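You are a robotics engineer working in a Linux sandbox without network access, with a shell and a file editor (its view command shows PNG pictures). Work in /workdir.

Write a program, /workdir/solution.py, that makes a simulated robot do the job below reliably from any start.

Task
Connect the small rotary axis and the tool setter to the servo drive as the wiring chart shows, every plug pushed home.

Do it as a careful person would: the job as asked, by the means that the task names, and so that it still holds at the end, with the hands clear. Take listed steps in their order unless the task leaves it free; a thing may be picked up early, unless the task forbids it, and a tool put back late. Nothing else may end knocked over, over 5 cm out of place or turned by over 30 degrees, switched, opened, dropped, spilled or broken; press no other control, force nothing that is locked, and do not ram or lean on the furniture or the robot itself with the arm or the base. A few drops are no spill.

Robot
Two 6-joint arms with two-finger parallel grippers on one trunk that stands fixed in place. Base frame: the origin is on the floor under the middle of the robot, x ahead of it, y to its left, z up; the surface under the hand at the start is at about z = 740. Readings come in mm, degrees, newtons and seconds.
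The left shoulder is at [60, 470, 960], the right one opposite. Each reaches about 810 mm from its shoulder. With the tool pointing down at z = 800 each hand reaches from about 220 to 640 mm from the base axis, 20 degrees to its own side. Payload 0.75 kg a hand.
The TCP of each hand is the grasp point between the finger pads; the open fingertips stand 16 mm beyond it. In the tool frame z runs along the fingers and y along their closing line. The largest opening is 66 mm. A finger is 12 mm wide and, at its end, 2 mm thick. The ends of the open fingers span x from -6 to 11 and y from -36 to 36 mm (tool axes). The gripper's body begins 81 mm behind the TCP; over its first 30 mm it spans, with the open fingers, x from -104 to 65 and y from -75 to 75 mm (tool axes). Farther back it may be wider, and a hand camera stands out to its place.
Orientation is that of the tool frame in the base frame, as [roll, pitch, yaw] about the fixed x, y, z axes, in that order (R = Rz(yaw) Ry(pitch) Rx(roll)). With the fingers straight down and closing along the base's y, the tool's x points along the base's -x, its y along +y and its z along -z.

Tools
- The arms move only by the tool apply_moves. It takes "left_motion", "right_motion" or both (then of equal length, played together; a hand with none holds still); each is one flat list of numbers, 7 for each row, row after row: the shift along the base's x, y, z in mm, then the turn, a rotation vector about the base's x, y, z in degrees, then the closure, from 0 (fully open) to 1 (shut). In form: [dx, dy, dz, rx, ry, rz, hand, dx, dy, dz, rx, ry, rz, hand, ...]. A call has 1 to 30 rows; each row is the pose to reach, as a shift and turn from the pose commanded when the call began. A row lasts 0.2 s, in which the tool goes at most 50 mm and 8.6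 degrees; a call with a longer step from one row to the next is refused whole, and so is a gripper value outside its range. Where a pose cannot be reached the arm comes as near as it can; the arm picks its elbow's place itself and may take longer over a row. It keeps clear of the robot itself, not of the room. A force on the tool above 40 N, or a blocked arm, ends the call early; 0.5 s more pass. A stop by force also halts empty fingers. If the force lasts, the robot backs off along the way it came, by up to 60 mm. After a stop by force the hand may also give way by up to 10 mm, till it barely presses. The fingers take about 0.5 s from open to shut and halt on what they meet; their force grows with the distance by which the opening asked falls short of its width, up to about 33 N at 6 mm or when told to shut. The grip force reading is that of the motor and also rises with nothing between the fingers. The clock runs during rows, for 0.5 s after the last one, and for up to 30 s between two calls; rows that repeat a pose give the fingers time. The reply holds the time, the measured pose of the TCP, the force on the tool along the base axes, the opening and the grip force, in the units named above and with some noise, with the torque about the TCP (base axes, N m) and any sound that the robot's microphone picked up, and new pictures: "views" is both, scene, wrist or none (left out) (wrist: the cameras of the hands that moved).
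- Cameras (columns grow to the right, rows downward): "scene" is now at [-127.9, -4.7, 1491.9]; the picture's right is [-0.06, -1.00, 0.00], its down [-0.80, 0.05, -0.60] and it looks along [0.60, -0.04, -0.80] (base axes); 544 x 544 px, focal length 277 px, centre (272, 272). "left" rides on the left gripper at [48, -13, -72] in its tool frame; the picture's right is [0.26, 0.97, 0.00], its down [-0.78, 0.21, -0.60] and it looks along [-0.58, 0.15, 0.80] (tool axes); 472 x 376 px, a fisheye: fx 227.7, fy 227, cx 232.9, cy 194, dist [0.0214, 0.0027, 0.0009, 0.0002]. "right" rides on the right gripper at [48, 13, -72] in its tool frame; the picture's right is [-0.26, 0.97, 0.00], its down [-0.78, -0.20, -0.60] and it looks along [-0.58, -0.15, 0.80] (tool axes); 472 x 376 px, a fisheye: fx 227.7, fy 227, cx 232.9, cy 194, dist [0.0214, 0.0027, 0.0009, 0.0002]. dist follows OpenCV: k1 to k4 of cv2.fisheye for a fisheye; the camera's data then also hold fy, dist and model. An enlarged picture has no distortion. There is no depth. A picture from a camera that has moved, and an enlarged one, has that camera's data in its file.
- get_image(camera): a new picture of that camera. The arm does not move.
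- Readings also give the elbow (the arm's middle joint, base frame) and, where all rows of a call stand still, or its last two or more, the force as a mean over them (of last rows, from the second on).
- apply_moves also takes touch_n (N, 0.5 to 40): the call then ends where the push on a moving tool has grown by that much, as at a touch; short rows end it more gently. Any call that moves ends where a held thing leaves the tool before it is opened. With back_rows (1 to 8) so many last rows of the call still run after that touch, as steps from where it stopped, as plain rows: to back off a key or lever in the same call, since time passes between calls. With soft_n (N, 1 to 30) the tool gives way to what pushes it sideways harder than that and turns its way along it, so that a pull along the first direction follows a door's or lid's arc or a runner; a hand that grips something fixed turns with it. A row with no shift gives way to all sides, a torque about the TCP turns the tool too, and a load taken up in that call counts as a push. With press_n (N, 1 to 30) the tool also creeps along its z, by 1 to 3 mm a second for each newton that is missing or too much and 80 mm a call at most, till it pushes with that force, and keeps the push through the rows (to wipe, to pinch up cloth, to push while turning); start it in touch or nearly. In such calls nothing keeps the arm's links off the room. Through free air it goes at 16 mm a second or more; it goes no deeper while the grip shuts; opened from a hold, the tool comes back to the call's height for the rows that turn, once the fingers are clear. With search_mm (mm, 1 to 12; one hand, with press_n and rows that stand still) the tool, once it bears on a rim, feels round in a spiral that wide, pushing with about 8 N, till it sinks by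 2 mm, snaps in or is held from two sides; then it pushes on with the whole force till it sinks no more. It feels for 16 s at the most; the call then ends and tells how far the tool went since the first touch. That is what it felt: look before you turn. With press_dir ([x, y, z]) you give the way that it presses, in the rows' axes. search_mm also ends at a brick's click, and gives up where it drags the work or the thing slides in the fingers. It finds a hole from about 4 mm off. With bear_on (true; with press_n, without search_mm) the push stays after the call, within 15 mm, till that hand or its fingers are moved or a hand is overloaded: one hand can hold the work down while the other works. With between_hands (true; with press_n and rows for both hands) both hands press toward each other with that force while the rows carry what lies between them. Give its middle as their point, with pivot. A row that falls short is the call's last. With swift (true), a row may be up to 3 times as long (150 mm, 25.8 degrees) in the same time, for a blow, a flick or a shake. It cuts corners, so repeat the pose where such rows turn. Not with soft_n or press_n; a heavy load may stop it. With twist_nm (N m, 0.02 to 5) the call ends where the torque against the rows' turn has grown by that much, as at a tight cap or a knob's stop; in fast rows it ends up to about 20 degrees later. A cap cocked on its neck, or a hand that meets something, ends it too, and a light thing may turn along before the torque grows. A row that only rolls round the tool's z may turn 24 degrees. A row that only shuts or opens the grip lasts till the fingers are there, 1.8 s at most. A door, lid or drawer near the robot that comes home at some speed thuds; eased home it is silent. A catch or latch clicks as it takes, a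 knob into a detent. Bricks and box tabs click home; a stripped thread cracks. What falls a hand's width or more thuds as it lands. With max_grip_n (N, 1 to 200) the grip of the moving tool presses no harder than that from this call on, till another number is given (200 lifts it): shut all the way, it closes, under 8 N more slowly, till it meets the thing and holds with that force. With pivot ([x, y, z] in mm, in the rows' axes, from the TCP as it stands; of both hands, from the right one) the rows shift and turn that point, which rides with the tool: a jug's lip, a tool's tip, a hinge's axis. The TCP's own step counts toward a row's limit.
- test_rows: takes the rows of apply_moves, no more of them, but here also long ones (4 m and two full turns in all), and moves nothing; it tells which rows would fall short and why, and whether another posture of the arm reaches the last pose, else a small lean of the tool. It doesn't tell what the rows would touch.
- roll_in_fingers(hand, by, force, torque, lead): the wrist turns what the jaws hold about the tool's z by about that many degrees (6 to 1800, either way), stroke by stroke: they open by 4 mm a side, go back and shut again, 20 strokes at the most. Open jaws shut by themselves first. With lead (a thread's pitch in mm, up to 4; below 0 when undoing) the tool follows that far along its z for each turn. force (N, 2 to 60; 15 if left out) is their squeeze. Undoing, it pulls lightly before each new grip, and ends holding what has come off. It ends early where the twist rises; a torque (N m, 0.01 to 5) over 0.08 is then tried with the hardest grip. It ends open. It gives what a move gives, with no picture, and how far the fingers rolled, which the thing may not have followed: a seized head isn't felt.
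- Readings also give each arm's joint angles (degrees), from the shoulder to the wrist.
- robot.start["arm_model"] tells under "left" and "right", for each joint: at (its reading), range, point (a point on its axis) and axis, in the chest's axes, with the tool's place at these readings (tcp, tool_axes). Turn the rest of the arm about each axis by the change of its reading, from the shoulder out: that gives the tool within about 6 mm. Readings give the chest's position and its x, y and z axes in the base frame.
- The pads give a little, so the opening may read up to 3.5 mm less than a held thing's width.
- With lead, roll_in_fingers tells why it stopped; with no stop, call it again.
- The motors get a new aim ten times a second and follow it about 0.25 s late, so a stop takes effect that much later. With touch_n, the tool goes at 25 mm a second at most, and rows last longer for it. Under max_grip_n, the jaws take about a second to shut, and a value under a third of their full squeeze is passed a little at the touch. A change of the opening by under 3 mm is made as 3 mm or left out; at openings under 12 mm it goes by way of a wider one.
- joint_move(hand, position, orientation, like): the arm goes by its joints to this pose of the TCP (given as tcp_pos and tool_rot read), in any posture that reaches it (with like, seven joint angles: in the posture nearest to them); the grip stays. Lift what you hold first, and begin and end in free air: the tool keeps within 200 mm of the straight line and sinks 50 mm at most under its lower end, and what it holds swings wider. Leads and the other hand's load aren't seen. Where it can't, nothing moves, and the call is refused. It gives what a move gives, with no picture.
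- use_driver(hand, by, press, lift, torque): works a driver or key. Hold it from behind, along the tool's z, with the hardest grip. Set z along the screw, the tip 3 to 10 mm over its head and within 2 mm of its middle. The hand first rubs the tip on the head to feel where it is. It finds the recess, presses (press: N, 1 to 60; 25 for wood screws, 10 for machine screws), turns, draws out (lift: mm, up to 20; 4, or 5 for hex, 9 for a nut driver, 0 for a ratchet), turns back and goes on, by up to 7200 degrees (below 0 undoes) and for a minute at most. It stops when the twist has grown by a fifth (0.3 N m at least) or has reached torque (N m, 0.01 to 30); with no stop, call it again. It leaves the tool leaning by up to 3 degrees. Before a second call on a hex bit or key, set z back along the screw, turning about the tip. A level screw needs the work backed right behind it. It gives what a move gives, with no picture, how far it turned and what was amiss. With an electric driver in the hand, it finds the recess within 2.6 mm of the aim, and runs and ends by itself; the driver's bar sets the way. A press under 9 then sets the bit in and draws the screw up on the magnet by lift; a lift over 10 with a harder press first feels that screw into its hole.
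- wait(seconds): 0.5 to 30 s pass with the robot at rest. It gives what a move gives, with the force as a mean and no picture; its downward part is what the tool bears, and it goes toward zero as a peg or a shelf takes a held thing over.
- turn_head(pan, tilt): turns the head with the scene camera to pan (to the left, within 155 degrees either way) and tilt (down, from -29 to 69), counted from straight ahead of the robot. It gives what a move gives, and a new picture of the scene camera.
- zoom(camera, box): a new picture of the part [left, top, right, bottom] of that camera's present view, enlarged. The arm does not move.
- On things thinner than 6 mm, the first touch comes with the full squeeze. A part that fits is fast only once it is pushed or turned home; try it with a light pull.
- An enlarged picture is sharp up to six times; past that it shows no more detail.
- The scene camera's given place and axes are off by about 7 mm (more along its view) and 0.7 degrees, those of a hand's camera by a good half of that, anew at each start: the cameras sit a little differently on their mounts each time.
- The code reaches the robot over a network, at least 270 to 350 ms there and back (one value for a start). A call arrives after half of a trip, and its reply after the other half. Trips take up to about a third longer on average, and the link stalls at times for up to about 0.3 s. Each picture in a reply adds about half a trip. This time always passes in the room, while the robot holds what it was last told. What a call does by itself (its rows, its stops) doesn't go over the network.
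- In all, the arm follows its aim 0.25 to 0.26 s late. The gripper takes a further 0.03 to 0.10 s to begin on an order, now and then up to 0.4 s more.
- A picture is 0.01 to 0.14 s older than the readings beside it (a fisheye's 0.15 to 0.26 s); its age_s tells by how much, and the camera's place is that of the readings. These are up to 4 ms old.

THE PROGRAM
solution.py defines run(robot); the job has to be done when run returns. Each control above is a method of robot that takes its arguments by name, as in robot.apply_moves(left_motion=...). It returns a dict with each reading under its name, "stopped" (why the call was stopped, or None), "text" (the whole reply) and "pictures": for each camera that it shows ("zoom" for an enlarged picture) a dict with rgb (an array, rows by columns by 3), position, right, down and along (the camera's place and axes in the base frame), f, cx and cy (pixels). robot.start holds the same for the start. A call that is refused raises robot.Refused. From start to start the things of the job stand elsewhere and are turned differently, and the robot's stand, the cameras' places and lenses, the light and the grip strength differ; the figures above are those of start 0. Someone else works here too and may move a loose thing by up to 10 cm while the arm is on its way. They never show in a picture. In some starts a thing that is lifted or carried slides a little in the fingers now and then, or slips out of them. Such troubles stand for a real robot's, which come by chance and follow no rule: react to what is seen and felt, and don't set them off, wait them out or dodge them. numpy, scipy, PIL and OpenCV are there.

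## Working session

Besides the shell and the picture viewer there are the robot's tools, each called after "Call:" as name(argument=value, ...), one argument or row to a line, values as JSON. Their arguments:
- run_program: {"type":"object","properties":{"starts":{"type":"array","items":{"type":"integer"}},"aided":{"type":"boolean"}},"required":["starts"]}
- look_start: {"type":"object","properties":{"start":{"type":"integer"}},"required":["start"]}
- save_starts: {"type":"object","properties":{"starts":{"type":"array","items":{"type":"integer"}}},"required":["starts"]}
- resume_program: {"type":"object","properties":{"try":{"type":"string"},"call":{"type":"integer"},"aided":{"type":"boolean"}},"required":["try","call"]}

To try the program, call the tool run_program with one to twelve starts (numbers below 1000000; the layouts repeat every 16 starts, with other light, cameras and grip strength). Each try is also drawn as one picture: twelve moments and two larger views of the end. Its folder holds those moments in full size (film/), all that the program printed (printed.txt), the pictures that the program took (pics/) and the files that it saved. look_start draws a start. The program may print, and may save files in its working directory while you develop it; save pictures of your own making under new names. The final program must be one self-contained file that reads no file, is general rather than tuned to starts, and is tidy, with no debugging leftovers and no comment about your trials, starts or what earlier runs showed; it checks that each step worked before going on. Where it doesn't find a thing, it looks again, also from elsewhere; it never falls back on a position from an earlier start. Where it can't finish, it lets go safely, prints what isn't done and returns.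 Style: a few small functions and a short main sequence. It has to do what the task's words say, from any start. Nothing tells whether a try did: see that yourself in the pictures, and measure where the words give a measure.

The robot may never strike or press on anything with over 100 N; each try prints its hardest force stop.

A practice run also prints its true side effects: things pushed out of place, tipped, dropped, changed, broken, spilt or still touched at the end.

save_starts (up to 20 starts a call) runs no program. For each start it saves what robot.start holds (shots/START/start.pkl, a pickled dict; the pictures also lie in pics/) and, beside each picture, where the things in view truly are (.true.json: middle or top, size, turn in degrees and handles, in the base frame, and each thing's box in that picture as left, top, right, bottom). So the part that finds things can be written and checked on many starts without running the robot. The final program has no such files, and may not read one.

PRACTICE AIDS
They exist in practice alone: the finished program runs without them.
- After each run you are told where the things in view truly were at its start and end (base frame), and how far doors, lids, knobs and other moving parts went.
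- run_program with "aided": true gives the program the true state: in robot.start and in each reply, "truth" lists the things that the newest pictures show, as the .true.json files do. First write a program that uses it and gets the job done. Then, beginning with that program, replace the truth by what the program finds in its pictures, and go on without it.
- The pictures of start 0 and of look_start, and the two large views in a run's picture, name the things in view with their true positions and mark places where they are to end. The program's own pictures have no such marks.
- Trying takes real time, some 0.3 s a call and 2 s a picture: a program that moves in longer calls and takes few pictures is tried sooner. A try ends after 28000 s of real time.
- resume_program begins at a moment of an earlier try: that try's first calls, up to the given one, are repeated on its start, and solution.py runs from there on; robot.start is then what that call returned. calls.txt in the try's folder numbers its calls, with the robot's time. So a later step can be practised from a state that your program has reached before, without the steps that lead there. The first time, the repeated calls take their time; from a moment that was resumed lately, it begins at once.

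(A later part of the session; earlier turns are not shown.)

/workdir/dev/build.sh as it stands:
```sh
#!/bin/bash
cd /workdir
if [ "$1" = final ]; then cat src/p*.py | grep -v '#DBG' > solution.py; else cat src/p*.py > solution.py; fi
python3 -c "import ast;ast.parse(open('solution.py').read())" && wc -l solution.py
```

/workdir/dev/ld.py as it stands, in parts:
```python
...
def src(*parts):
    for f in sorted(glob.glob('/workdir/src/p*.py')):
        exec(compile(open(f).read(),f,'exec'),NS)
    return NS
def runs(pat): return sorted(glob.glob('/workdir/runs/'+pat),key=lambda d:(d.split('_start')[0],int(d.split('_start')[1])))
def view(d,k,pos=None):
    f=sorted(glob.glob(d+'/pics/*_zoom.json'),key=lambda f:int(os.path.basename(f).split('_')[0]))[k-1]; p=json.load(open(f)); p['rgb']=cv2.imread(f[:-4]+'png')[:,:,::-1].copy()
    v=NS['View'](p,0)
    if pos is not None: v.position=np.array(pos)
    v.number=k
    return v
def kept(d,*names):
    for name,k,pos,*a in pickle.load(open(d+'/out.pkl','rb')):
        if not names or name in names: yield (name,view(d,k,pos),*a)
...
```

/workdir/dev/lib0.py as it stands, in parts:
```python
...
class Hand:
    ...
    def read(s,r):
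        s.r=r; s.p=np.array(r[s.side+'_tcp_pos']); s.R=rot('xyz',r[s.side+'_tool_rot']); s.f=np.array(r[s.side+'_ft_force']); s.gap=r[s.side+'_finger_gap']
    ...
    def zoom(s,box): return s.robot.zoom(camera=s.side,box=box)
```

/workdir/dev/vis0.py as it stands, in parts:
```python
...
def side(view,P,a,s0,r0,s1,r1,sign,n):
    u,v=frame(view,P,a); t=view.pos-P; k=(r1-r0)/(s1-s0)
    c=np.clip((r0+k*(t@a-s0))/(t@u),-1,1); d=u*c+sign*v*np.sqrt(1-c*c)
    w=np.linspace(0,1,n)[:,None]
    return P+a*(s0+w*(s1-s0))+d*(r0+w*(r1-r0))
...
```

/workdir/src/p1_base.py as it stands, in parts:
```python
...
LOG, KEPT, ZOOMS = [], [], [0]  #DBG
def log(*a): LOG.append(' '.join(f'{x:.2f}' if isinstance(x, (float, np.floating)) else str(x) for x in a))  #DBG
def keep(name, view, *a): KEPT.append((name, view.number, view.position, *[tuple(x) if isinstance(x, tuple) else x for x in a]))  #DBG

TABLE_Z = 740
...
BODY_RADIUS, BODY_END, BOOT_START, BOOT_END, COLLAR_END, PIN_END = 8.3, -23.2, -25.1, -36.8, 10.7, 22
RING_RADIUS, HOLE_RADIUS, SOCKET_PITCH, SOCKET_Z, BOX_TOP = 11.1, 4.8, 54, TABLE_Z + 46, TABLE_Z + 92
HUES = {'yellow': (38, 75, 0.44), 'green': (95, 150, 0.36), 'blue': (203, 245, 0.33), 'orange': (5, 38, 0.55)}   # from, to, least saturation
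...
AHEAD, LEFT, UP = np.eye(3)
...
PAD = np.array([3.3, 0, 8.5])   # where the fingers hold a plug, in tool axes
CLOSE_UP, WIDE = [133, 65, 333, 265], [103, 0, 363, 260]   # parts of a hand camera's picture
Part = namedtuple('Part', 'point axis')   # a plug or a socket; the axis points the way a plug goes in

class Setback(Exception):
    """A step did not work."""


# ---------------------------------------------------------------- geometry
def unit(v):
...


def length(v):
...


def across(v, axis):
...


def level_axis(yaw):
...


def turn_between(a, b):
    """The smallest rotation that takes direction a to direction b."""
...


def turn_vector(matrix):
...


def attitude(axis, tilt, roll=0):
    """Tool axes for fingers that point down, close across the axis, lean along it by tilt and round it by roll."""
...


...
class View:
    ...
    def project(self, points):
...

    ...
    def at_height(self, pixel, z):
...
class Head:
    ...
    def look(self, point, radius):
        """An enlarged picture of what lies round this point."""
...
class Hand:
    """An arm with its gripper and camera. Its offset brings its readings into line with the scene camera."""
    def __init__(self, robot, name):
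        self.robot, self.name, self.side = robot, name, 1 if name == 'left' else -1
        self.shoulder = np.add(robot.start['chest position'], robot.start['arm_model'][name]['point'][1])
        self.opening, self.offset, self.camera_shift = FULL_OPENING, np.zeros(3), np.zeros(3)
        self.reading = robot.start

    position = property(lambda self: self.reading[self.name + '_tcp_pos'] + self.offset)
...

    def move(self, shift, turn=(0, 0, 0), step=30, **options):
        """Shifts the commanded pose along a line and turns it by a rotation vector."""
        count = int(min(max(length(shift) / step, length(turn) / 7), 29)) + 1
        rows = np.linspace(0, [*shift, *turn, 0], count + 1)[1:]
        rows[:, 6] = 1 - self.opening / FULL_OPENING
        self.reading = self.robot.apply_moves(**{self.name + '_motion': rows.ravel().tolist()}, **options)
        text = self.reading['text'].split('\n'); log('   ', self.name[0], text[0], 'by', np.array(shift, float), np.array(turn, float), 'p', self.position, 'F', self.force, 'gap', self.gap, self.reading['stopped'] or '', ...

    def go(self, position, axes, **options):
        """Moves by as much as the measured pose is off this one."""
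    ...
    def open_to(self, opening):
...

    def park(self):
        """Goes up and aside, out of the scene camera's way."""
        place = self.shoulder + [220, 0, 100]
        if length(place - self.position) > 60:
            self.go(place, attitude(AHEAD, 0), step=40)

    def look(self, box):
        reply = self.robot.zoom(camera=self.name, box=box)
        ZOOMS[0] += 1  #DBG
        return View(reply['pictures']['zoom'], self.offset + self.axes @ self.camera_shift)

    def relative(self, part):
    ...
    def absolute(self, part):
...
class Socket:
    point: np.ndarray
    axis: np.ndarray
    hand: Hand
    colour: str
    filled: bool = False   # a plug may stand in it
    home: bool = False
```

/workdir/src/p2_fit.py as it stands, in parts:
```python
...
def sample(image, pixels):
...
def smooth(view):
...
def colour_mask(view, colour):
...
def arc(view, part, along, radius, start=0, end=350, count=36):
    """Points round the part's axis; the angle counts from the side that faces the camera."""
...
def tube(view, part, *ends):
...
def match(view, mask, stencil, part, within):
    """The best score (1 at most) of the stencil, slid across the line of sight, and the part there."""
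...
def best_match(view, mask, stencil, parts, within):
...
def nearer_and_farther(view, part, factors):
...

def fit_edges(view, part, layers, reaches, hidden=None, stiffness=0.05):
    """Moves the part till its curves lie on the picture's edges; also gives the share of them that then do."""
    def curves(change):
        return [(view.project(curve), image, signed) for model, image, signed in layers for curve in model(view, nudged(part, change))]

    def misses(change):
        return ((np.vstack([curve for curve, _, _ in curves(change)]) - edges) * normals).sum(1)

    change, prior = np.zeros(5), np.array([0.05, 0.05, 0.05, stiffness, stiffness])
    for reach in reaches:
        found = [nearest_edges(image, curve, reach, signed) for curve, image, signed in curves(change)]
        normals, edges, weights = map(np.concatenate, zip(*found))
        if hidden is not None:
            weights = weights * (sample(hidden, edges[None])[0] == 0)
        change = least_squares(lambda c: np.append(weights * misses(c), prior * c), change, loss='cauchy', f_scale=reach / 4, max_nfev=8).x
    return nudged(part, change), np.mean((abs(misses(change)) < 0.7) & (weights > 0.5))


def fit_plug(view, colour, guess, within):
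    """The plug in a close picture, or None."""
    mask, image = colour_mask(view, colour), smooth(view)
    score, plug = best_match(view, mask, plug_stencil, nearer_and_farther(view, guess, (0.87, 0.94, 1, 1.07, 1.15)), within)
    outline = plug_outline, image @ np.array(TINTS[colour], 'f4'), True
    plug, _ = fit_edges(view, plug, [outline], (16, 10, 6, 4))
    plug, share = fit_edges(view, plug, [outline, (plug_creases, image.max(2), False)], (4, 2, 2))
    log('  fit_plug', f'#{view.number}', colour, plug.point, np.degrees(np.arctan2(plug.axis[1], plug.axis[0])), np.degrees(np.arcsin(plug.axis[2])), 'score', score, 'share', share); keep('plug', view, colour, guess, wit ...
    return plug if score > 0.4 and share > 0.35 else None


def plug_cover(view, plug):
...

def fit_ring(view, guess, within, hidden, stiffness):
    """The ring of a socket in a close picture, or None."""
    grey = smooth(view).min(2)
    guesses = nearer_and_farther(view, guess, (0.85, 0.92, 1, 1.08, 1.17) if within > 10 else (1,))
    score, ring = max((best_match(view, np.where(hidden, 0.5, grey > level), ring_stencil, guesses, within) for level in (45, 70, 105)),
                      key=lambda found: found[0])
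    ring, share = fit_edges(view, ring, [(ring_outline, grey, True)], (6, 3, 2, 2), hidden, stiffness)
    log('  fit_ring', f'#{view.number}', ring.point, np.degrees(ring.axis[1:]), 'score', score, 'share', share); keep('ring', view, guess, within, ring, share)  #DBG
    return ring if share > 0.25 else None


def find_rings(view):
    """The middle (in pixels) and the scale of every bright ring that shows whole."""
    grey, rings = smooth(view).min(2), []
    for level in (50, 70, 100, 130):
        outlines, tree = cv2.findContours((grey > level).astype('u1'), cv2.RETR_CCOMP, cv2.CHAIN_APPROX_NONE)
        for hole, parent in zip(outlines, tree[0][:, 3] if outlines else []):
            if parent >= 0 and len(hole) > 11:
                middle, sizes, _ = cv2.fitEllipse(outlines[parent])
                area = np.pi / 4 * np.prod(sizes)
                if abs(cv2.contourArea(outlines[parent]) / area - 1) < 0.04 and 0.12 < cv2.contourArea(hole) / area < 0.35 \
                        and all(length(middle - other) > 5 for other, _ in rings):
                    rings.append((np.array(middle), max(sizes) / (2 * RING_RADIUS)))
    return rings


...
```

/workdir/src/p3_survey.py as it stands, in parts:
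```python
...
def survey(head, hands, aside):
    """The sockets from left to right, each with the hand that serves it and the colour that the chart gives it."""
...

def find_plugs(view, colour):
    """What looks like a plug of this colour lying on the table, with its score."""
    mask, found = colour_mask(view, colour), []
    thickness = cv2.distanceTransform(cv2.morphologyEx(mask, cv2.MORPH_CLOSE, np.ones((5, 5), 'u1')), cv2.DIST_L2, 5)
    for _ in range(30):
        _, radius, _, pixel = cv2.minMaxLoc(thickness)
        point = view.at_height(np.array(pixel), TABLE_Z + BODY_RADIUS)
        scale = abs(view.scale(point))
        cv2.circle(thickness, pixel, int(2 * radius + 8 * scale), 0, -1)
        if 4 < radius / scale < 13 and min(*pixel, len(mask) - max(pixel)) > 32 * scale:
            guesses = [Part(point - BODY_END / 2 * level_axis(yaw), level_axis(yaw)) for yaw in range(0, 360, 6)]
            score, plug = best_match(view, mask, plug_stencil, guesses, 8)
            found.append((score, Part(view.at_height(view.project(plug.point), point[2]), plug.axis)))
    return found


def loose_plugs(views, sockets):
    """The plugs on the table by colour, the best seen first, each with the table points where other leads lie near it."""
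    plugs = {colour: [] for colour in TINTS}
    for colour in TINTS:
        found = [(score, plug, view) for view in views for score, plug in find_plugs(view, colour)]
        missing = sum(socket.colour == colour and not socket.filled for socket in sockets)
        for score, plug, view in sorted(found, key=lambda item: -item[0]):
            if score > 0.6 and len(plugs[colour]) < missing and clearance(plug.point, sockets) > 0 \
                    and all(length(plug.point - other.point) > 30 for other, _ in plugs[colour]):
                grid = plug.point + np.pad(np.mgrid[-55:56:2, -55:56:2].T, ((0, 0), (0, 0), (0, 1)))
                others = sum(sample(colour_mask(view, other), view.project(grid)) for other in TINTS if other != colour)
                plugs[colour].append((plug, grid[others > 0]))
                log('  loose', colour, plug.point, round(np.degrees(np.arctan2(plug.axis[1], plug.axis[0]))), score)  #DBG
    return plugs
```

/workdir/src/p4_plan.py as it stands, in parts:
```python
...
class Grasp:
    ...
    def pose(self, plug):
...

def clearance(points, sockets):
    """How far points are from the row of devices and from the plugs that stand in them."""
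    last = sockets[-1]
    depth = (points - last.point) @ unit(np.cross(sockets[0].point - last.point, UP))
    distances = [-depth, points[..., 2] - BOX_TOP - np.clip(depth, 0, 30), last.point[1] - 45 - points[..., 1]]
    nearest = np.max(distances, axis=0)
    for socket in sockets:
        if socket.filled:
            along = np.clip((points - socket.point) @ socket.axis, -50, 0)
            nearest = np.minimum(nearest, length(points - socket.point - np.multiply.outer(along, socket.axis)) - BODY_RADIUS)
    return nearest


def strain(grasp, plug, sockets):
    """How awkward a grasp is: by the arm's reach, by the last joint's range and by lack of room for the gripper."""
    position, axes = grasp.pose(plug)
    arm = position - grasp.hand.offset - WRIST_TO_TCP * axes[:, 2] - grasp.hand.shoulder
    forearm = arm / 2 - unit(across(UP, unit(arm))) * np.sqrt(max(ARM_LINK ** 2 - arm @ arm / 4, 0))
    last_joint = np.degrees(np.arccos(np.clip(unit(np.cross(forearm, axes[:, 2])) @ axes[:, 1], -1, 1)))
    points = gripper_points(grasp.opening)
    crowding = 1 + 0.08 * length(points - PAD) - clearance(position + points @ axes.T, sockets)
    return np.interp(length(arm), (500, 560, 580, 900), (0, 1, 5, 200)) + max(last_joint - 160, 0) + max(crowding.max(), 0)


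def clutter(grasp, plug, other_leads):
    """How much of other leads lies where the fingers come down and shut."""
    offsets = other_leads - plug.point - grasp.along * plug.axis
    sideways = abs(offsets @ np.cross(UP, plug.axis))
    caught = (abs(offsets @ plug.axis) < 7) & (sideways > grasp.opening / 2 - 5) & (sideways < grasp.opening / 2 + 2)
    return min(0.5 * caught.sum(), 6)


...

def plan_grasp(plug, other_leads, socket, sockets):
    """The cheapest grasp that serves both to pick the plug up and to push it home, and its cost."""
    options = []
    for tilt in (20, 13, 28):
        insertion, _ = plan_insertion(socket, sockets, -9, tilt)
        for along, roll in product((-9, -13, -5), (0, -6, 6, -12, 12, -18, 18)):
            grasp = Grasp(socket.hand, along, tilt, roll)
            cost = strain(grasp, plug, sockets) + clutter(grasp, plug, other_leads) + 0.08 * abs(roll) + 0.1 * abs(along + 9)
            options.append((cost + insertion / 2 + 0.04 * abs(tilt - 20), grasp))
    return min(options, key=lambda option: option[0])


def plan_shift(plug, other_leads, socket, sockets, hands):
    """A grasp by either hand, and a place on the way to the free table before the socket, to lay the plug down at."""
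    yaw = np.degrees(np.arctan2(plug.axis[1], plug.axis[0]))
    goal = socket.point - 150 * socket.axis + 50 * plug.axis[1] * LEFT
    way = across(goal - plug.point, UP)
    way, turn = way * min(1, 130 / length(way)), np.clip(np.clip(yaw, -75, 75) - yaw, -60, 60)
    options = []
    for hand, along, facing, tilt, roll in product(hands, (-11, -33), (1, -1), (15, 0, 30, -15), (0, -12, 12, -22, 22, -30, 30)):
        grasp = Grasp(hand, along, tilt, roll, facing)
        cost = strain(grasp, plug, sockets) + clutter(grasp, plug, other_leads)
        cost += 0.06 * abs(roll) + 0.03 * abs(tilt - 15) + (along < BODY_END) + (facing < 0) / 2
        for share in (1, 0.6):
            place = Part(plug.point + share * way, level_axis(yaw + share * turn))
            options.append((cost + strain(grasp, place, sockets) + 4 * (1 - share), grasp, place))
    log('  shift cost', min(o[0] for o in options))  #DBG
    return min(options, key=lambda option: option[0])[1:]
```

```bash
cd /workdir; cat $(ls -d runs/* | tail -1)/log.txt | tr -s ' '
```

```text
start by None d [0. 0. 0.] [0. 0. 0.] F [-8. 6.8 3.5] e [-0.1 -0.4] tip [-2.9 -0.4 -0. ] slip 6.55 true [527 28 787] [498 28 787]
search by [0. 0. 0.] d [ 6.1 -0.2 0.3] [ 0.4 0.5 -1.1] F [-3.5 3.1 6.2] e [1.4 1.5] tip [2.6 0.8 1.2] slip 6.07 true [532 28 787] [504 26 786] the left tool went since the first touch: [5.8, -0 stopped in row 5 (left hand): it sank and bears ag
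step by [2.3 2.9 2. ] d [ 6. -0.1 0.3] [ 0.4 0.5 -1.3] F [-1.9 -0.8 2.8] e [1.3 1.5] tip [2.5 1. 1.4] slip 6.06 true [532 28 787] [504 27 785]
step by [2.3 2.8 1.9] d [6. 0.2 0.3] [ 0.5 0.5 -1.6] F [-1.1 -2.7 0.8] e [1.1 1.5] tip [2.3 1. 1.2] slip 5.86 true [532 28 787] [504 27 785]
step by [2.3 2.6 2. ] d [5.9 0.5 0.1] [ 0.6 0.5 -2.1] F [ 1.7 -6.1 -2.6] e [0.9 1.5] tip [2.4 1.1 1.4] slip 6.16 true [532 28 787] [504 27 785]
step by [2.3 2.4 1.9] d [5.6 0.9 0.1] [ 0.7 0.7 -2.5] F [ 1.6 -7. -0.9] e [0.7 1.4] tip [2. 1. 1.2] slip 6.06 true [532 28 787] [503 28 786]
step by [2.3 2.2 1.9] d [5.3 1.5 0.2] [ 0.8 0.9 -2.7] F [ 0.5 -8.3 -3. ] e [0.3 1.1] tip [1.9 1.6 1.1] slip 6.36 true [531 29 787] [503 29 786]
step by [2.3 1.8 1.6] d [5.3 1.9 0.5] [ 0.9 1.1 -2.8] F [ 0.1 -8.7 -3.7] e [-0.2 0.8] tip [1.5 1.3 1.3] slip 6.03 true [531 29 788] [503 29 787]
step by [2.3 1.4 1.3] d [5.4 2.2 1.2] [ 1. 1.4 -3.1] F [-2.6 -7.1 -4.7] e [-0.6 0.2] tip [1.4 1.4 1.2] slip 5.94 true [531 30 788] [503 30 788]
step by [2.2 0.9 0.7] d [5.5 2.4 1.4] [ 1. 1.6 -3.1] F [-4.8 -6.1 -6.1] e [-0.8 -0.1] tip [1.5 1.5 1.1] slip 5.90 true [531 30 788] [503 30 789]
step by [2.2 0.7 0.3] d [5.5 2.6 2. ] [ 1.2 1.9 -3.2] F [-6.9 -4.7 -5.4] e [-1.1 -0.7] tip [1.6 1.7 1.1] slip 6.16 true [531 30 789] [503 31 790]
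step by [ 2.2 0.4 -0.3] d [5.7 2.7 2.3] [ 1.2 2.2 -3.2] F [-10.4 -2.1 -7.4] e [-1.2 -1.2] tip [1.6 1.7 1. ] slip 5.99 true [531 30 789] [503 31 791]
step by [ 2.2 0.3 -0.8] d [6.2 2.7 2.4] [ 1.2 2.6 -3.1] F [-16.4 1.3 -3.8] e [-1.2 -1.4] tip [2.4 1.7 1. ] slip 6.37 true [532 30 789] [503 31 791]
step by [ 2.2 0.3 -1. ] d [6.9 2.6 2.2] [ 1.2 2.7 -3.2] F [-18.7 3. -2.5] e [-1.2 -1.5] tip [3.2 1.6 0.6] slip 6.55 true [532 30 789] [504 31 791]
step by [ 2.2 0.3 -1.1] d [7.9 2.9 2.1] [ 1.2 2.8 -3.3] F [-23. 6.6 0.8] e [-1.2 -1.6] tip [3.9 1.5 0.8] slip 6.28 true [533 30 790] [505 31 791]
step by [ 2.2 0.3 -1.2] d [10.7 2.3 2.2] [ 1.1 2.6 -3.3] F [-22.4 5.5 1.3] e [-1.1 -1.5] tip [7.6 1.5 0.5] slip 7.10 true [537 30 789] [509 31 791]
step by [ 2.2 0.4 -1. ] d [12.3 2.5 1.7] [ 1.1 2.6 -3.4] F [-23.4 8.9 1.9] e [-0.8 -1.3] tip [7.9 1.3 0.5] slip 5.81 true [537 29 789] [509 30 790]
step by [ 2.2 0.7 -0.9] d [12.7 2.2 1.3] [ 1.1 2.7 -3.5] F [-25.6 9. 2.5] e [-0.3 -0.6] tip [8.4 1.5 0.4] slip 5.86 true [537 29 788] [509 29 789]
end by [ 2.2 0.7 -0.9] d [12.7 2.2 1.3] [ 1.1 2.7 -3.5] F [-25.6 9. 2.5] e [-0. -0.2] tip [8.4 1.7 0.5] slip 5.87 true [538 29 788] [509 29 788]
```

```bash
cd /workdir; cat >> src/p2_fit.py <<'EOF'
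def distance_to_ring(view, plug):
    """How far ahead of a plug's body the ring lies that it stands in."""
    grey, hidden = smooth(view).min(2), plug_cover(view, plug)

    def contrast(along):
        inner, outer = (view.project(arc(view, plug, along, RING_RADIUS + margin, count=72))[None] for margin in (-0.6, 0.6))
        return (np.clip(sample(grey, inner) - sample(grey, outer), -40, 40) * (sample(hidden, inner) == 0)).sum()
    return max(np.arange(8, PIN_END, 0.25), key=contrast)


EOF
cat > dev/t21.py <<'EOF'
import sys,time; sys.path.insert(0,'/workdir/dev')
from ld import *; globals().update(src())
d=runs('012_start19')[0]
for _,v,c,g,w,p,share in kept(d,'plug'):
    if v.number in (30,78,134): print(v.number,distance_to_ring(v,Part(*p)))
for d in runs('019*')+runs('020*'):
    v=view(d,0); p=fit_plug(v,'orange',Part(np.array([541,22,790.]),AHEAD),25); print(LOG[-1], distance_to_ring(v,p))
EOF
python3 dev/t21.py
```

```text
30 11.75
78 11.5
134 12.0
  fit_plug #0 orange [535.7  24.1 782.5] -4.29 1.08 score 0.79 share 0.84 16.5
  fit_plug #0 orange [532.7  23.7 783.6] -4.72 2.25 score 0.79 share 0.85 18.0
```

```bash
cd /workdir; python3 - <<'EOF'
def rep(f,a,b):
    s=open(f).read(); assert s.count(a)==1,(f,a,s.count(a)); open(f,'w').write(s.replace(a,b))
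def between(f,a,b,new):
    s=open(f).read(); i=s.index(a); j=s.index(b,i) if b else len(s); open(f,'w').write(s[:i]+new+s[j:])
f='src/p1_base.py'
rep(f,"RING_RADIUS, HOLE_RADIUS, SOCKET_PITCH","SEATED = 11.7   # from the body of a plug that is home to the ring of its socket\nRING_RADIUS, HOLE_RADIUS, SOCKET_PITCH")
rep(f,"        self.reading = robot.start\n","        self.reading, self.clicked = robot.start, False\n        self.held = None   # the plug between the fingers, in tool axes\n")
rep(f,"    def move(self, shift","""    def listen(self, reply):
        self.clicked |= any(sound in reply['text'] for sound in ('snap', 'click'))
        return reply

    def move(self, shift""")
rep(f,"self.reading = self.robot.apply_moves(**{self.name + '_motion': rows.ravel().tolist()}, **options)","self.reading = self.listen(self.robot.apply_moves(**{self.name + '_motion': rows.ravel().tolist()}, **options))")
rep(f,"self.reading['stopped'] or '', *[l for l in text if not l.startswith(('t:', 'left', 'right', 'chest', 'head'))])","self.reading[self.name + '_gripper_force'], *[l[:90] for l in text if not l.startswith(('t:', 'left', 'right', 'chest', 'head', 'stops so'))])")
rep(f,"        reply = self.robot.zoom(camera=self.name, box=box)\n","        reply = self.listen(self.robot.zoom(camera=self.name, box=box))\n        if 'heard' in reply['text']: log('    zoom', *[l for l in reply['text'].split('\\n') if 'heard' in l])  #DBG\n")
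rep(f,"    def park(self):","""    def lead_for(self, force):
        \"\"\"How far the command must lie beyond a level push: the arm gives far more round its first joint than along itself.\"\"\"
        arm = across(self.position - self.shoulder, UP)
        outward = force @ unit(arm)
        return outward * (0.4 * unit(arm) + 0.3 * UP) + 2 * (length(arm) / 650) ** 2 * (force - outward * unit(arm))

    def park(self):""")
rep(f,"    home: bool = False\n","""    home: bool = False
    tries: int = 0

    @property
    def seat(self):
        return Part(self.point - SEATED * self.axis, self.axis)
""")
f='src/p2_fit.py'
between(f,"def fit_edges","    def curves",'''def fit_edges(view, part, layers, reaches, hidden=None, prior=0.05):
    """Moves the part till its curves lie on the picture's edges; also gives the share of them that then do."""
''')
rep(f,"    change, prior = np.zeros(5), np.array([0.05, 0.05, 0.05, stiffness, stiffness])\n","    change = np.zeros(5)\n")
rep(f,"return plug if score > 0.4 and share > 0.35 else None","return plug if score > 0.3 and share > 0.42 else None")
between(f,"def fit_ring","def find_rings",'''def fit_ring(view, guess, hidden, in_plane):
    """The ring of a socket in a close picture, or None. With in_plane it is sought only nearby, in the plane of the guess."""
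    grey = smooth(view).min(2)
    guesses, within = ([guess], 5) if in_plane else (nearer_and_farther(view, guess, (0.85, 0.92, 1, 1.08, 1.17)), 22)
    score, ring = max((best_match(view, np.where(hidden, 0.5, grey > level), ring_stencil, guesses, within) for level in (45, 70, 105)),
                      key=lambda found: found[0])
    if in_plane:
        ring, = nearer_and_farther(view, ring, [(guess.point - view.position) @ guess.axis / ((ring.point - view.position) @ guess.axis)])
    prior = np.array([10, 0.05, 0.05, 10, 10]) if in_plane else 0.05
    ring, share = fit_edges(view, ring, [(ring_outline, grey, True)], (6, 3, 2, 2), hidden, prior)
    log('  fit_ring', f'#{view.number}', ring.point, np.degrees(ring.axis[1:]), 'score', score, 'share', share); keep('ring', view, guess, within, ring, share)  #DBG
    return ring if share > (0.35 if in_plane else 0.55) and ring.axis @ guess.axis > np.cos(np.radians(10)) else None


''')
f='src/p3_survey.py'
between(f,"def find_plugs",None,'''def find_plugs(view, colour):
    """What looks like a plug of this colour lying on the table, with its score."""
    mask, grey, found = colour_mask(view, colour), smooth(view).min(2), []
    thickness = cv2.distanceTransform(cv2.morphologyEx(mask, cv2.MORPH_CLOSE, np.ones((5, 5), 'u1')), cv2.DIST_L2, 5)
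    for _ in range(30):
        _, radius, _, pixel = cv2.minMaxLoc(thickness)
        point = view.at_height(np.array(pixel), TABLE_Z + BODY_RADIUS)
        scale = abs(view.scale(point))
        cv2.circle(thickness, pixel, int(2 * radius + 8 * scale), 0, -1)
        if 4 < radius / scale < 13 and min(*pixel, len(mask) - max(pixel)) > 32 * scale:
            guesses = [Part(point - BODY_END / 2 * level_axis(yaw), level_axis(yaw)) for yaw in range(0, 360, 6)]
            score, plug = best_match(view, mask, plug_stencil, guesses, 8)
            collar = sample(grey, view.project(tube(view, plug, (4, 5), (8, 5)))[None])
            found.append((score - 0.25 * (np.percentile(collar, 80) < np.median(grey)), Part(view.at_height(view.project(plug.point), point[2]), plug.axis)))
    return found


def loose_plugs(views, sockets):
    """The plugs on the table, the best seen first, each with the table points where other leads lie near it."""
    found = [(score, colour, plug, view) for view in views for colour in HUES for score, plug in find_plugs(view, colour)]
    plugs = []
    for score, colour, plug, view in sorted(found, key=lambda item: -item[0]):
        missing = sum(socket.colour == colour and not socket.filled for socket in sockets) - sum(other.colour == colour for other in plugs)
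        if score > 0.55 and missing and clearance(plug.point, sockets) > 0 \\
                and all(length(middle_of(plug) - middle_of(other.plug)) > (28 if other.colour == colour else 12) for other in plugs):
            grid = plug.point + np.pad(np.mgrid[-55:56:2, -55:56:2].T, ((0, 0), (0, 0), (0, 1)))
            others = sum(sample(colour_mask(view, other), view.project(grid)) for other in HUES if other != colour)
            plugs.append(Loose(colour, plug, grid[(others > 0) & (length(across(grid - plug.point, plug.axis)) > BODY_RADIUS + 1)]))
            log('  loose', colour, plug.point, round(np.degrees(np.arctan2(plug.axis[1], plug.axis[0]))), score)  #DBG
    return plugs


def middle_of(plug):
    return plug.point + BODY_END / 2 * plug.axis


def look_over_sockets(views, sockets):
    """Notes which sockets have a plug of their colour standing in them."""
    for socket in sockets:
        view = min(views, key=lambda view: length(view.project(socket.point) - len(view.rgb) / 2))
        score, _ = match(view, colour_mask(view, socket.colour), plug_stencil, socket.seat, 7)
        socket.filled |= score > 0.6
        socket.home &= score > 0.6
        SCORES.append(score)  #DBG
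    log('  sockets', np.array(SCORES[-7:]) * 100)  #DBG
SCORES = []  #DBG


''')
rep('src/p1_base.py',"\n\n\nclass Setback","\nLoose = namedtuple('Loose', 'colour plug other_leads')\n\n\nclass Setback")
f='src/p4_plan.py'
rep(f,"def clearance(points, sockets):\n    \"\"\"How far points are from the row of devices and from the plugs that stand in them.\"\"\"","def clearance(points, sockets, own=None):\n    \"\"\"How far points are from the row of devices and from the plugs that stand in them, but for that of one socket.\"\"\"")
rep(f,"        if socket.filled:\n","        if socket.filled and socket is not own:\n")
rep(f,"def strain(grasp, plug, sockets):","def strain(grasp, plug, sockets, own=None):")
rep(f,"clearance(position + points @ axes.T, sockets)","clearance(position + points @ axes.T, sockets, own)")
between(f,"def clutter","def plan_grasp",'''def clutter(grasp, loose):
    """How much of other leads lies where the fingers come down and shut."""
    offsets = loose.other_leads - loose.plug.point - grasp.along * loose.plug.axis
    sideways = abs(offsets @ np.cross(UP, loose.plug.axis))
    caught = (abs(offsets @ loose.plug.axis) < 7) & (sideways > grasp.opening / 2 - 5) & (sideways < grasp.opening / 2 + 2)
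    return min(0.5 * caught.sum(), 6)


def plan_insertion(socket, sockets, tilt):
    """The least strain, and the roll for it, of pushing a plug home that is held at this tilt."""
    return min((strain(Grasp(socket.hand, -9, tilt, roll), socket.seat, sockets, socket) + 0.03 * abs(roll), roll) for roll in range(-50, 51, 5))


''')
s=open(f).read()
s=s.replace("def plan_grasp(plug, other_leads, socket, sockets)","def plan_grasp(loose, socket, sockets)").replace("plan_insertion(socket, sockets, -9, tilt)","plan_insertion(socket, sockets, tilt)")
s=s.replace("cost = strain(grasp, plug, sockets) + clutter(grasp, plug, other_leads) + 0.08","cost = strain(grasp, loose.plug, sockets) + clutter(grasp, loose) + 0.08")
s=s.replace("def plan_shift(plug, other_leads, socket, sockets, hands)","def plan_shift(loose, socket, sockets, hands)").replace("    yaw = np.degrees(np.arctan2(plug.axis[1], plug.axis[0]))\n","    plug = loose.plug\n    yaw = np.degrees(np.arctan2(plug.axis[1], plug.axis[0]))\n").replace("clutter(grasp, plug, other_leads)","clutter(grasp, loose)")
open(f,'w').write(s)
EOF
cat > src/p5_act.py <<'EOF'
# ---------------------------------------------------------------- handling one plug

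def see_plug(hand, colour, guess, within, box=CLOSE_UP):
    view = hand.look(box)
    plug = fit_plug(view, colour, guess, within)
    if plug is None:
        raise Setback(f'the {colour} plug is not where it was')
    return plug, view


def see_held_plug(hand, colour):
    """Checks that the last move went through, and looks how the plug now sits in the fingers."""
    if hand.gap < 3:
        raise Setback(f'the {colour} plug slipped out of the fingers')
    plug, view = see_plug(hand, colour, hand.absolute(hand.held), 10)
    hand.held = hand.relative(plug)
    return plug, view


def travel(hand, position, axes):
    hand.go(position, axes, step=20)
    if hand.reading['stopped']:
        raise Setback(f'the {hand.name} hand was stopped on its way')


def descend(hand, position, axes):
    for height in (20, 12):
        hand.go(position + height * UP, axes)
    hand.go(position - 3 * UP, axes, step=4, touch_n=9)


def pick(grasp, colour, plug):
    """Steers the fingers round the plug by the hand's camera and shuts them."""
    hand = grasp.hand
    hand.opening = grasp.opening
    position, axes = grasp.pose(plug)
    hand.go(position + [-40, 0, 110], axes)
    hand.go(position + [-22, 0, 50], axes)
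    plug, _ = see_plug(hand, colour, plug, 35, WIDE)
    for _ in range(3):
        position, axes = grasp.pose(plug)
        hand.go(position + [-8, 0, 30], axes)
        plug, _ = see_plug(hand, colour, plug, 10, WIDE)
        descend(hand, grasp.pose(plug)[0], axes)
        plug, _ = see_plug(hand, colour, plug, 10)
        miss = (grasp.pose(plug)[0] - hand.position) @ hand.axes
        log('  miss', miss)  #DBG
        if (abs(miss) < [4, 5, 3.5]).all():
            held = hand.relative(plug)
            hand.held = Part(held.point * [1, 0, 1], held.axis)
            return hand.open_to(0)
        hand.move([-10, 0, 65])
    raise Setback(f'the fingers did not get round the {colour} plug')


def let_go(hand, way):
    hand.held = None
    hand.open_to(29)
    hand.move(way)


def lay_down(hand, point, axes):
    """Lowers the held plug onto the table at this point, lets go and rises."""
    position = np.append(point[:2], TABLE_Z + BODY_RADIUS - 2) - axes @ hand.held.point
    hand.go(position + 42 * UP, axes, step=20)
    descend(hand, position, axes)
    let_go(hand, 90 * UP)


def shift_plug(loose, grasp, place):
    log('SHIFT', loose.colour, grasp.hand.name, grasp.along, grasp.tilt, grasp.roll, grasp.facing, 'to', place.point, place.axis)  #DBG
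    pick(grasp, loose.colour, loose.plug)
    travel(grasp.hand, grasp.hand.position + [-20, 0, 50], grasp.hand.axes)
    lay_down(grasp.hand, place.point, grasp.pose(place)[1])


def carry(socket, sockets):
    """Brings the held plug before its socket from above and behind, over the plugs that are in already."""
    hand = socket.hand
    see_held_plug(hand, socket.colour)
    tilt, along = np.degrees(np.arcsin(hand.held.axis[2])), (PAD - hand.held.point) @ hand.held.axis
    if not (0 < tilt < 42 and -20 < along < 1):
        raise Setback(f'the {socket.colour} plug has moved too far in the fingers')
    roll = plan_insertion(socket, sockets, tilt)[1]
    log('  held', along, tilt, 'roll', roll, 'gap', hand.gap, hand.reading[hand.name + '_gripper_force'])  #DBG
    axes = attitude(socket.axis, tilt, roll)
    for distance, height in ((80, 40), (62, 14), (48, 3)):
        travel(hand, socket.point - (distance + PIN_END) * socket.axis + height * UP - axes @ hand.held.point, axes)


def line_up(socket):
    """Steers the pin to just before the hole, always moving forward so that the joints' play stays taken up. Gives the ring."""
    hand, ring, known = socket.hand, Part(socket.point, socket.axis), False
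    for distance in (37, 28, 20, 12, 5):
        plug, view = see_held_plug(hand, socket.colour)
        seen = fit_ring(view, ring, plug_cover(view, plug), known and distance < 20)
        ring, known = seen or ring, known or seen is not None
        if not known and distance < 28:
            raise Setback(f'the socket for the {socket.colour} plug was not seen')
        upright = turn_between(ring.axis, socket.axis)   # the wrist is not quite turned as it reads
        turn = turn_between(plug.axis, ring.axis) if distance > 10 else np.eye(3)
        tip = hand.position + turn @ (plug.point + PIN_END * plug.axis - hand.position)
        log('  tip-ring', upright @ (plug.point + PIN_END * plug.axis - ring.point), 'angle', np.degrees(upright @ plug.axis - socket.axis)[1:])  #DBG
        goal = hand.position + upright @ (ring.point - tip) - distance * socket.axis
        hand.move(goal - hand.position, turn_vector(turn), step=5)
    log('  final miss', goal - hand.position)  #DBG
    return ring if length(across(goal - hand.position, socket.axis)) < 3 else None


def push_home(socket, ring):
    """Feels the pin into the hole, then pushes harder step by step and keeps the plug straight by the camera till it clicks."""
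    hand = socket.hand
    hand.clicked = False
    first, most = hand.position, 0  #DBG
    hand.move((0, 0, 0), press_n=10, press_dir=socket.axis.tolist(), search_mm=4)
    for step in range(32):
        plug, _ = see_held_plug(hand, socket.colour)
        pin, lever = plug.point + PIN_END * plug.axis - ring.point, PIN_END - (PAD - hand.held.point) @ hand.held.axis
        log('  push', step, 'pin', pin, 'e', across(lever * plug.axis, ring.axis)[1:], 'lever', lever); most = max(most, -hand.force[0])  #DBG
        if hand.clicked or length(across(pin, ring.axis)) > 6 or lever < PIN_END - 1:
            break
        more = np.clip(27 + hand.force @ socket.axis, -2, 2.5)
        hand.move(hand.lead_for(more * socket.axis) + 0.8 * across(lever * plug.axis, ring.axis))
    log('PUSH', socket.colour, hand.name, 'clicked', hand.clicked, 'steps', step, 'travel', (hand.position - first) @ socket.axis, 'most', most, 'pin', pin, 'lever', lever)  #DBG
    hand.move(hand.lead_for(hand.force @ socket.axis * socket.axis))
    return hand.clicked


def back_off(socket):
    hand = socket.hand
    for way in (-25 * socket.axis, -50 * socket.axis + 50 * UP):
        hand.move(way, step=10)


def plug_in(socket, sockets):
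    """Puts the held plug home and lets go of it."""
    hand = socket.hand
    for _ in range(3):
        carry(socket, sockets)
        ring = line_up(socket)
        if ring and push_home(socket, ring):
            socket.filled = True
            let_go(hand, -55 * hand.axes[:, 2] + 10 * UP)
            return inspect(socket)
        back_off(socket)
    raise Setback(f'the {socket.colour} plug did not go home')


def inspect(socket):
    """Looks from where the hand is whether the socket holds its plug, and whether that is home. Gives the plug."""
    view = socket.hand.look(WIDE)
    plug = fit_plug(view, socket.colour, socket.seat, 20)
    socket.filled = plug is not None
    socket.home = socket.filled and distance_to_ring(view, plug) < SEATED + 2.5
    log('INSPECT', socket.colour, socket.hand.name, socket.home, plug and distance_to_ring(view, plug))  #DBG
    return plug


def check_socket(socket, sockets):
    """Has a close look at a socket in doubt; a plug that stands in it but is not home is drawn out and put in anew."""
    hand, grasp = socket.hand, Grasp(socket.hand, -9, 20, plan_insertion(socket, sockets, 20)[1])
    log('CHECK', socket.colour, hand.name)  #DBG
    position, axes = grasp.pose(socket.seat)
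    hand.opening = 40
    for height in (45, 10):
        hand.go(position - 50 * axes[:, 2] + height * UP, axes)
    plug = inspect(socket)
    if socket.filled and not socket.home:
        pick(grasp, socket.colour, plug)
        socket.filled = False
        back_off(socket)
        plug_in(socket, sockets)


# ---------------------------------------------------------------- the job

def look_round(head, hands, sockets):
    """With the hands out of the way, notes which sockets are filled and gives pictures of the table."""
    for hand in hands:
        hand.park()
    middle = np.mean([socket.point for socket in sockets], axis=0)
    views = [head.look(np.array([middle[0] - 140, middle[1] + y, TABLE_Z]), 220) for y in (-240, 30, 300)]
    for view in views: keep('table', view)  #DBG
    look_over_sockets(views, sockets)
    return views


def look_with_hands(hands, sockets):
    """Pictures of the table from above, for a plug that the scene camera does not find."""
    views = []
    for hand in hands:
        for y in (400, 230, 60):
            hand.go(np.array([sockets[0].point[0] - 150, hand.side * y, TABLE_Z + 260]), attitude(AHEAD, 25))
            views.append(hand.look([63, 20, 403, 360]))
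            keep('table', views[-1])  #DBG
        hand.park()
    return views


def end_for(socket, plugs):
    """Of the loose ends of the socket's lead, the one on the socket's side, or None."""
    ends = [loose for loose in plugs if loose.colour == socket.colour]
    return max(ends, key=lambda loose: socket.hand.side * loose.plug.point[1], default=None)


def work_on(socket, sockets, views, hands):
    """One step: lays a plug that is in the way or awkward to take somewhere better, or else plugs this socket."""
    plugs = loose_plugs(views, sockets)
    ends = sum(other.colour == socket.colour and not other.filled for other in sockets)
    if sum(loose.colour == socket.colour for loose in plugs) < ends:
        plugs = loose_plugs(views + look_with_hands(hands, sockets), sockets)
    loose = end_for(socket, plugs)
    if loose is None:
        raise Setback(f'no loose {socket.colour} plug was found')
    for other in sockets:
        end = end_for(other, plugs)
        if socket.tries < 4 and end and end.colour != socket.colour and not other.filled and (abs(end.plug.point - socket.point)[:2] < [85, 45]).all():
            return shift_plug(end, *plan_shift(end, other, sockets, hands))
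    cost, grasp = plan_grasp(loose, socket, sockets)
    log('  cost', cost)  #DBG
    if cost > 3 + 2 * socket.tries:
        return shift_plug(loose, *plan_shift(loose, socket, sockets, hands))
    log('PLUG', socket.colour, socket.hand.name, socket.point, 'along', grasp.along, 'tilt', grasp.tilt, 'roll', grasp.roll)  #DBG
    pick(grasp, socket.colour, loose.plug)
    travel(grasp.hand, grasp.hand.position + [-15, 0, 85], grasp.hand.axes)
    plug_in(socket, sockets)


def free_hand(hand, sockets):
    """After a setback: lays down what the hand still holds, well before the sockets, and lifts it clear."""
    ahead = sockets[0].axis
    if hand.held and hand.gap > 3:
        hand.move(-max(120 - (sockets[0].point - hand.position) @ ahead, 0) * ahead, step=10)
        plug = hand.absolute(hand.held)
        lay_down(hand, plug.point, turn_between(plug.axis, unit(across(plug.axis, UP))) @ hand.axes)
    elif hand.held or hand.position[2] < BOX_TOP + 30:
        let_go(hand, 90 * UP - 20 * ahead)


def work_order(sockets):
    """The axis's sockets, then the tool setter's, then the others; each hand works toward its own side."""
    def rank(socket):
        return socket.hand.side, sum(other.colour == socket.colour for other in sockets), socket.hand.side * socket.point[1]
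    return sorted(sockets, key=rank)


def find_sockets(head, hands):
    for aside in (0, 25, -25):
        try:
            return survey(head, hands, aside)
        except Setback as setback:
            print(setback)
            log('SETBACK', setback)  #DBG
    return []


def run(robot):
    head, hands = Head(robot), [Hand(robot, 'left'), Hand(robot, 'right')]
    sockets = find_sockets(head, hands)
    while sockets:
        views = look_round(head, hands, sockets)
        socket = next((socket for socket in work_order(sockets) if not socket.home and socket.tries < 7), None)
        if socket is None:
            break
        socket.tries += 1
        try:
            if socket.filled:
                check_socket(socket, sockets)
            else:
                work_on(socket, sockets, views, hands)
        except Setback as setback:
            print(setback)
            log('SETBACK', setback)  #DBG
            for hand in hands:
                free_hand(hand, sockets)
    for hand in hands:
        hand.park()
    left_over = [f'socket {k} from the left ({socket.colour})' for k, socket in enumerate(sockets, 1) if not socket.home]
    print('Not done: ' + (', '.join(left_over) or 'nothing is plugged in') if left_over or not sockets else 'All seven plugs are home.')
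_run = run  #DBG
def run(robot):  #DBG
    try: _run(robot)  #DBG
    except Exception: log('CRASH', traceback.format_exc()); print(traceback.format_exc())  #DBG
    finally: open('log.txt', 'w').write('\n'.join(LOG) + '\n'); pickle.dump(KEPT, open('out.pkl', 'wb'))  #DBG
EOF
cat > dev/t16.py <<'EOF'
import sys,time; sys.path.insert(0,'/workdir/dev')
from ld import *; globals().update(src())
from types import SimpleNamespace as SN
start=pickle.load(open('shots/0/start.pkl','rb'))
for d in runs('011*')+runs('012*'):
    hands=[Hand(SN(start=start),n) for n in ('left','right')]
    rows=[k[-1] for k in kept(d,'panel')]; cols=iter('yellow green blue orange blue orange green'.split())
    S=[Socket(p,unit(np.cross(row[0]-row[-1],UP)),h,next(cols)) for h,row in zip(hands,rows) for p in row]
    LOG.clear(); t=time.time(); V=[k[1] for k in kept(d,'table')]; pl=loose_plugs(V[:3],S); print(d[-2:],f'{time.time()-t:.1f}s',' '.join(l.split()[-1] for l in LOG))
    look_over_sockets(V[-3:],S); print(LOG[-1])
    for s in S: s.filled=False
    for s in work_order(S):
        p=end_for(s,pl)
        c,g=plan_grasp(p,s,S); line=f'   {s.colour[0]} {p.plug.point[:2]} {c:.1f} ({g.along},{g.tilt},{g.roll}) ins {np.array(plan_insertion(s,S,g.tilt))}'
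        if c>5:
            g,pl2=plan_shift(p,s,S,hands); line+=f' SHIFT {g.hand.name} ({g.along},{g.tilt},{g.roll},{g.facing}) {pl2.point[:2]} {LOG[-1]}'
        if c>5: print(line)
        s.filled=True
EOF
python3 dev/t16.py; dev/build.sh
```

```text
957 solution.pyTraceback (most recent call last):
  File "/workdir/dev/t16.py", line 9, in <module>
    LOG.clear(); t=time.time(); V=[k[1] for k in kept(d,'table')]; pl=loose_plugs(V[:3],S); print(d[-2:],f'{time.time()-t:.1f}s',' '.join(l.split()[-1] for l in LOG))
                                                                      ~~~~~~~~~~~^^^^^^^^^
  File "/workdir/src/p3_survey.py", line 161, in loose_plugs
    plugs.append(Loose(colour, plug, grid[(others > 0) & (length(across(grid - plug.point, plug.axis)) > BODY_RADIUS + 1)]))
                                                                 ~~~~~~^^^^^^^^^^^^^^^^^^^^^^^^^^^^^^
  File "/workdir/src/p1_base.py", line 50, in across
    return v - (v @ axis) * axis
               ~~~~~~~~~~~^~~~~~
ValueError: operands could not be broadcast together with shapes (56,56) (3,) 
```

```bash
cd /workdir; sed -i 's/    return v - (v @ axis) \* axis/    return v - np.multiply.outer(v @ axis, axis)/' src/p1_base.py; python3 dev/t16.py; dev/build.sh
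```

```text
16 1.5s 0.93 0.93 0.93 0.92 0.91 0.91 0.90
  sockets [ -9.  -17.  -16.7 -18.3 -18.4 -18.8 -18.6]
   o [ 471.9 -233.9] 12.2 (-13,13,18) ins [0. 0.] SHIFT right (-11,-15,-22,-1) [ 358.7 -297.8]   shift cost 8.55
   y [467.  -28.9] 6.5 (-13,20,18) ins [ 0.1 -5. ] SHIFT left (-11,30,30,1) [356.5  39.6]   shift cost 2.43
   b [448.9 146.1] 8.2 (-9,13,-18) ins [  2.5 -20. ] SHIFT left (-11,15,22,-1) [360.2  51.1]   shift cost 1.82
17 1.8s 0.94 0.93 0.93 0.93 0.92 0.92 0.91
  sockets [-16.3 -17.1 -16.8 -15.7 -16.2 -18.8 -18.1]
18 2.2s 0.93 0.93 0.92 0.92 0.92 0.91 0.90
  sockets [-17.9 -17.9 -15.6 -15.7 -17.3 -18.2 -18.1]
   b [ 426.5 -294.8] 9.2 (-5,13,12) ins [0. 0.] SHIFT right (-11,30,0,-1) [ 342.6 -195.6]   shift cost 0.95
   y [403.6  82.6] 7.1 (-5,13,18) ins [0. 0.] SHIFT left (-33,15,22,1) [307.7 135.4]   shift cost 5.82
   b [418.7 194.6] 10.8 (-9,13,-18) ins [ 0.2 -5. ] SHIFT left (-33,-15,30,-1) [308.5 129. ]   shift cost 4.20
19 4.1s 0.91 0.91 0.90 0.90 0.90 0.90 0.89
  sockets [-17.1 -16.1 -16.7 -17.9 -16.  -18.5 -18.1]
20 4.0s 0.94 0.94 0.93 0.92 0.91 0.90 0.89
  sockets [-12.3 -18.5 -10.2 -18.5 -17.1 -16.1 -18.3]
   b [ 530.5 -241.3] 9.6 (-5,13,18) ins [ 2.5 20. ] SHIFT right (-11,15,0,-1) [ 442.2 -145.9]   shift cost 0.62
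   b [528.8 262.1] 24.5 (-13,13,-18) ins [ 0.6 -5. ] SHIFT left (-33,-15,30,-1) [414.5 200.3]   shift cost 4.20
21 1.9s 0.93 0.92 0.92 0.91 0.91 0.90 0.90
  sockets [-17.  -16.5   0.2 -15.1 -11.1 -17.8 -17.5]
   b [ 490.5 -347.5] 5.1 (-5,13,12) ins [0.2 5. ] SHIFT right (-11,15,0,-1) [ 408.8 -246.4]   shift cost 0.50
   b [506.4 150.5] 28.0 (-9,13,-18) ins [  2.3 -20. ] SHIFT left (-33,0,30,-1) [389.4  93.8]   shift cost 3.75
22 1.9s 0.94 0.93 0.92 0.92 0.92 0.92 0.91
  sockets [-14.3 -16.8 -17.4 -18.4 -19.2 -17.9 -18.4]
   y [479.2  99.9] 13.4 (-13,20,18) ins [0. 0.] SHIFT left (-33,15,22,1) [357.6 145.9]   shift cost 2.32
23 2.0s 0.92 0.92 0.92 0.91 0.91 0.91 0.89
  sockets [ -9.6 -17.2 -16.1 -16.2 -18.  -16.8 -17.6]
   g [478.9 150.8] 9.9 (-9,13,-18) ins [  1.4 -10. ] SHIFT left (-11,0,-22,1) [364.1  89.7]   shift cost 1.77
19 5.0s 0.92 0.92 0.91 0.90 0.87 0.81 0.69
  sockets [ 83.  -15.8 -16.8 -18.2  83.1 -18.2  78. ]
957 solution.py
```

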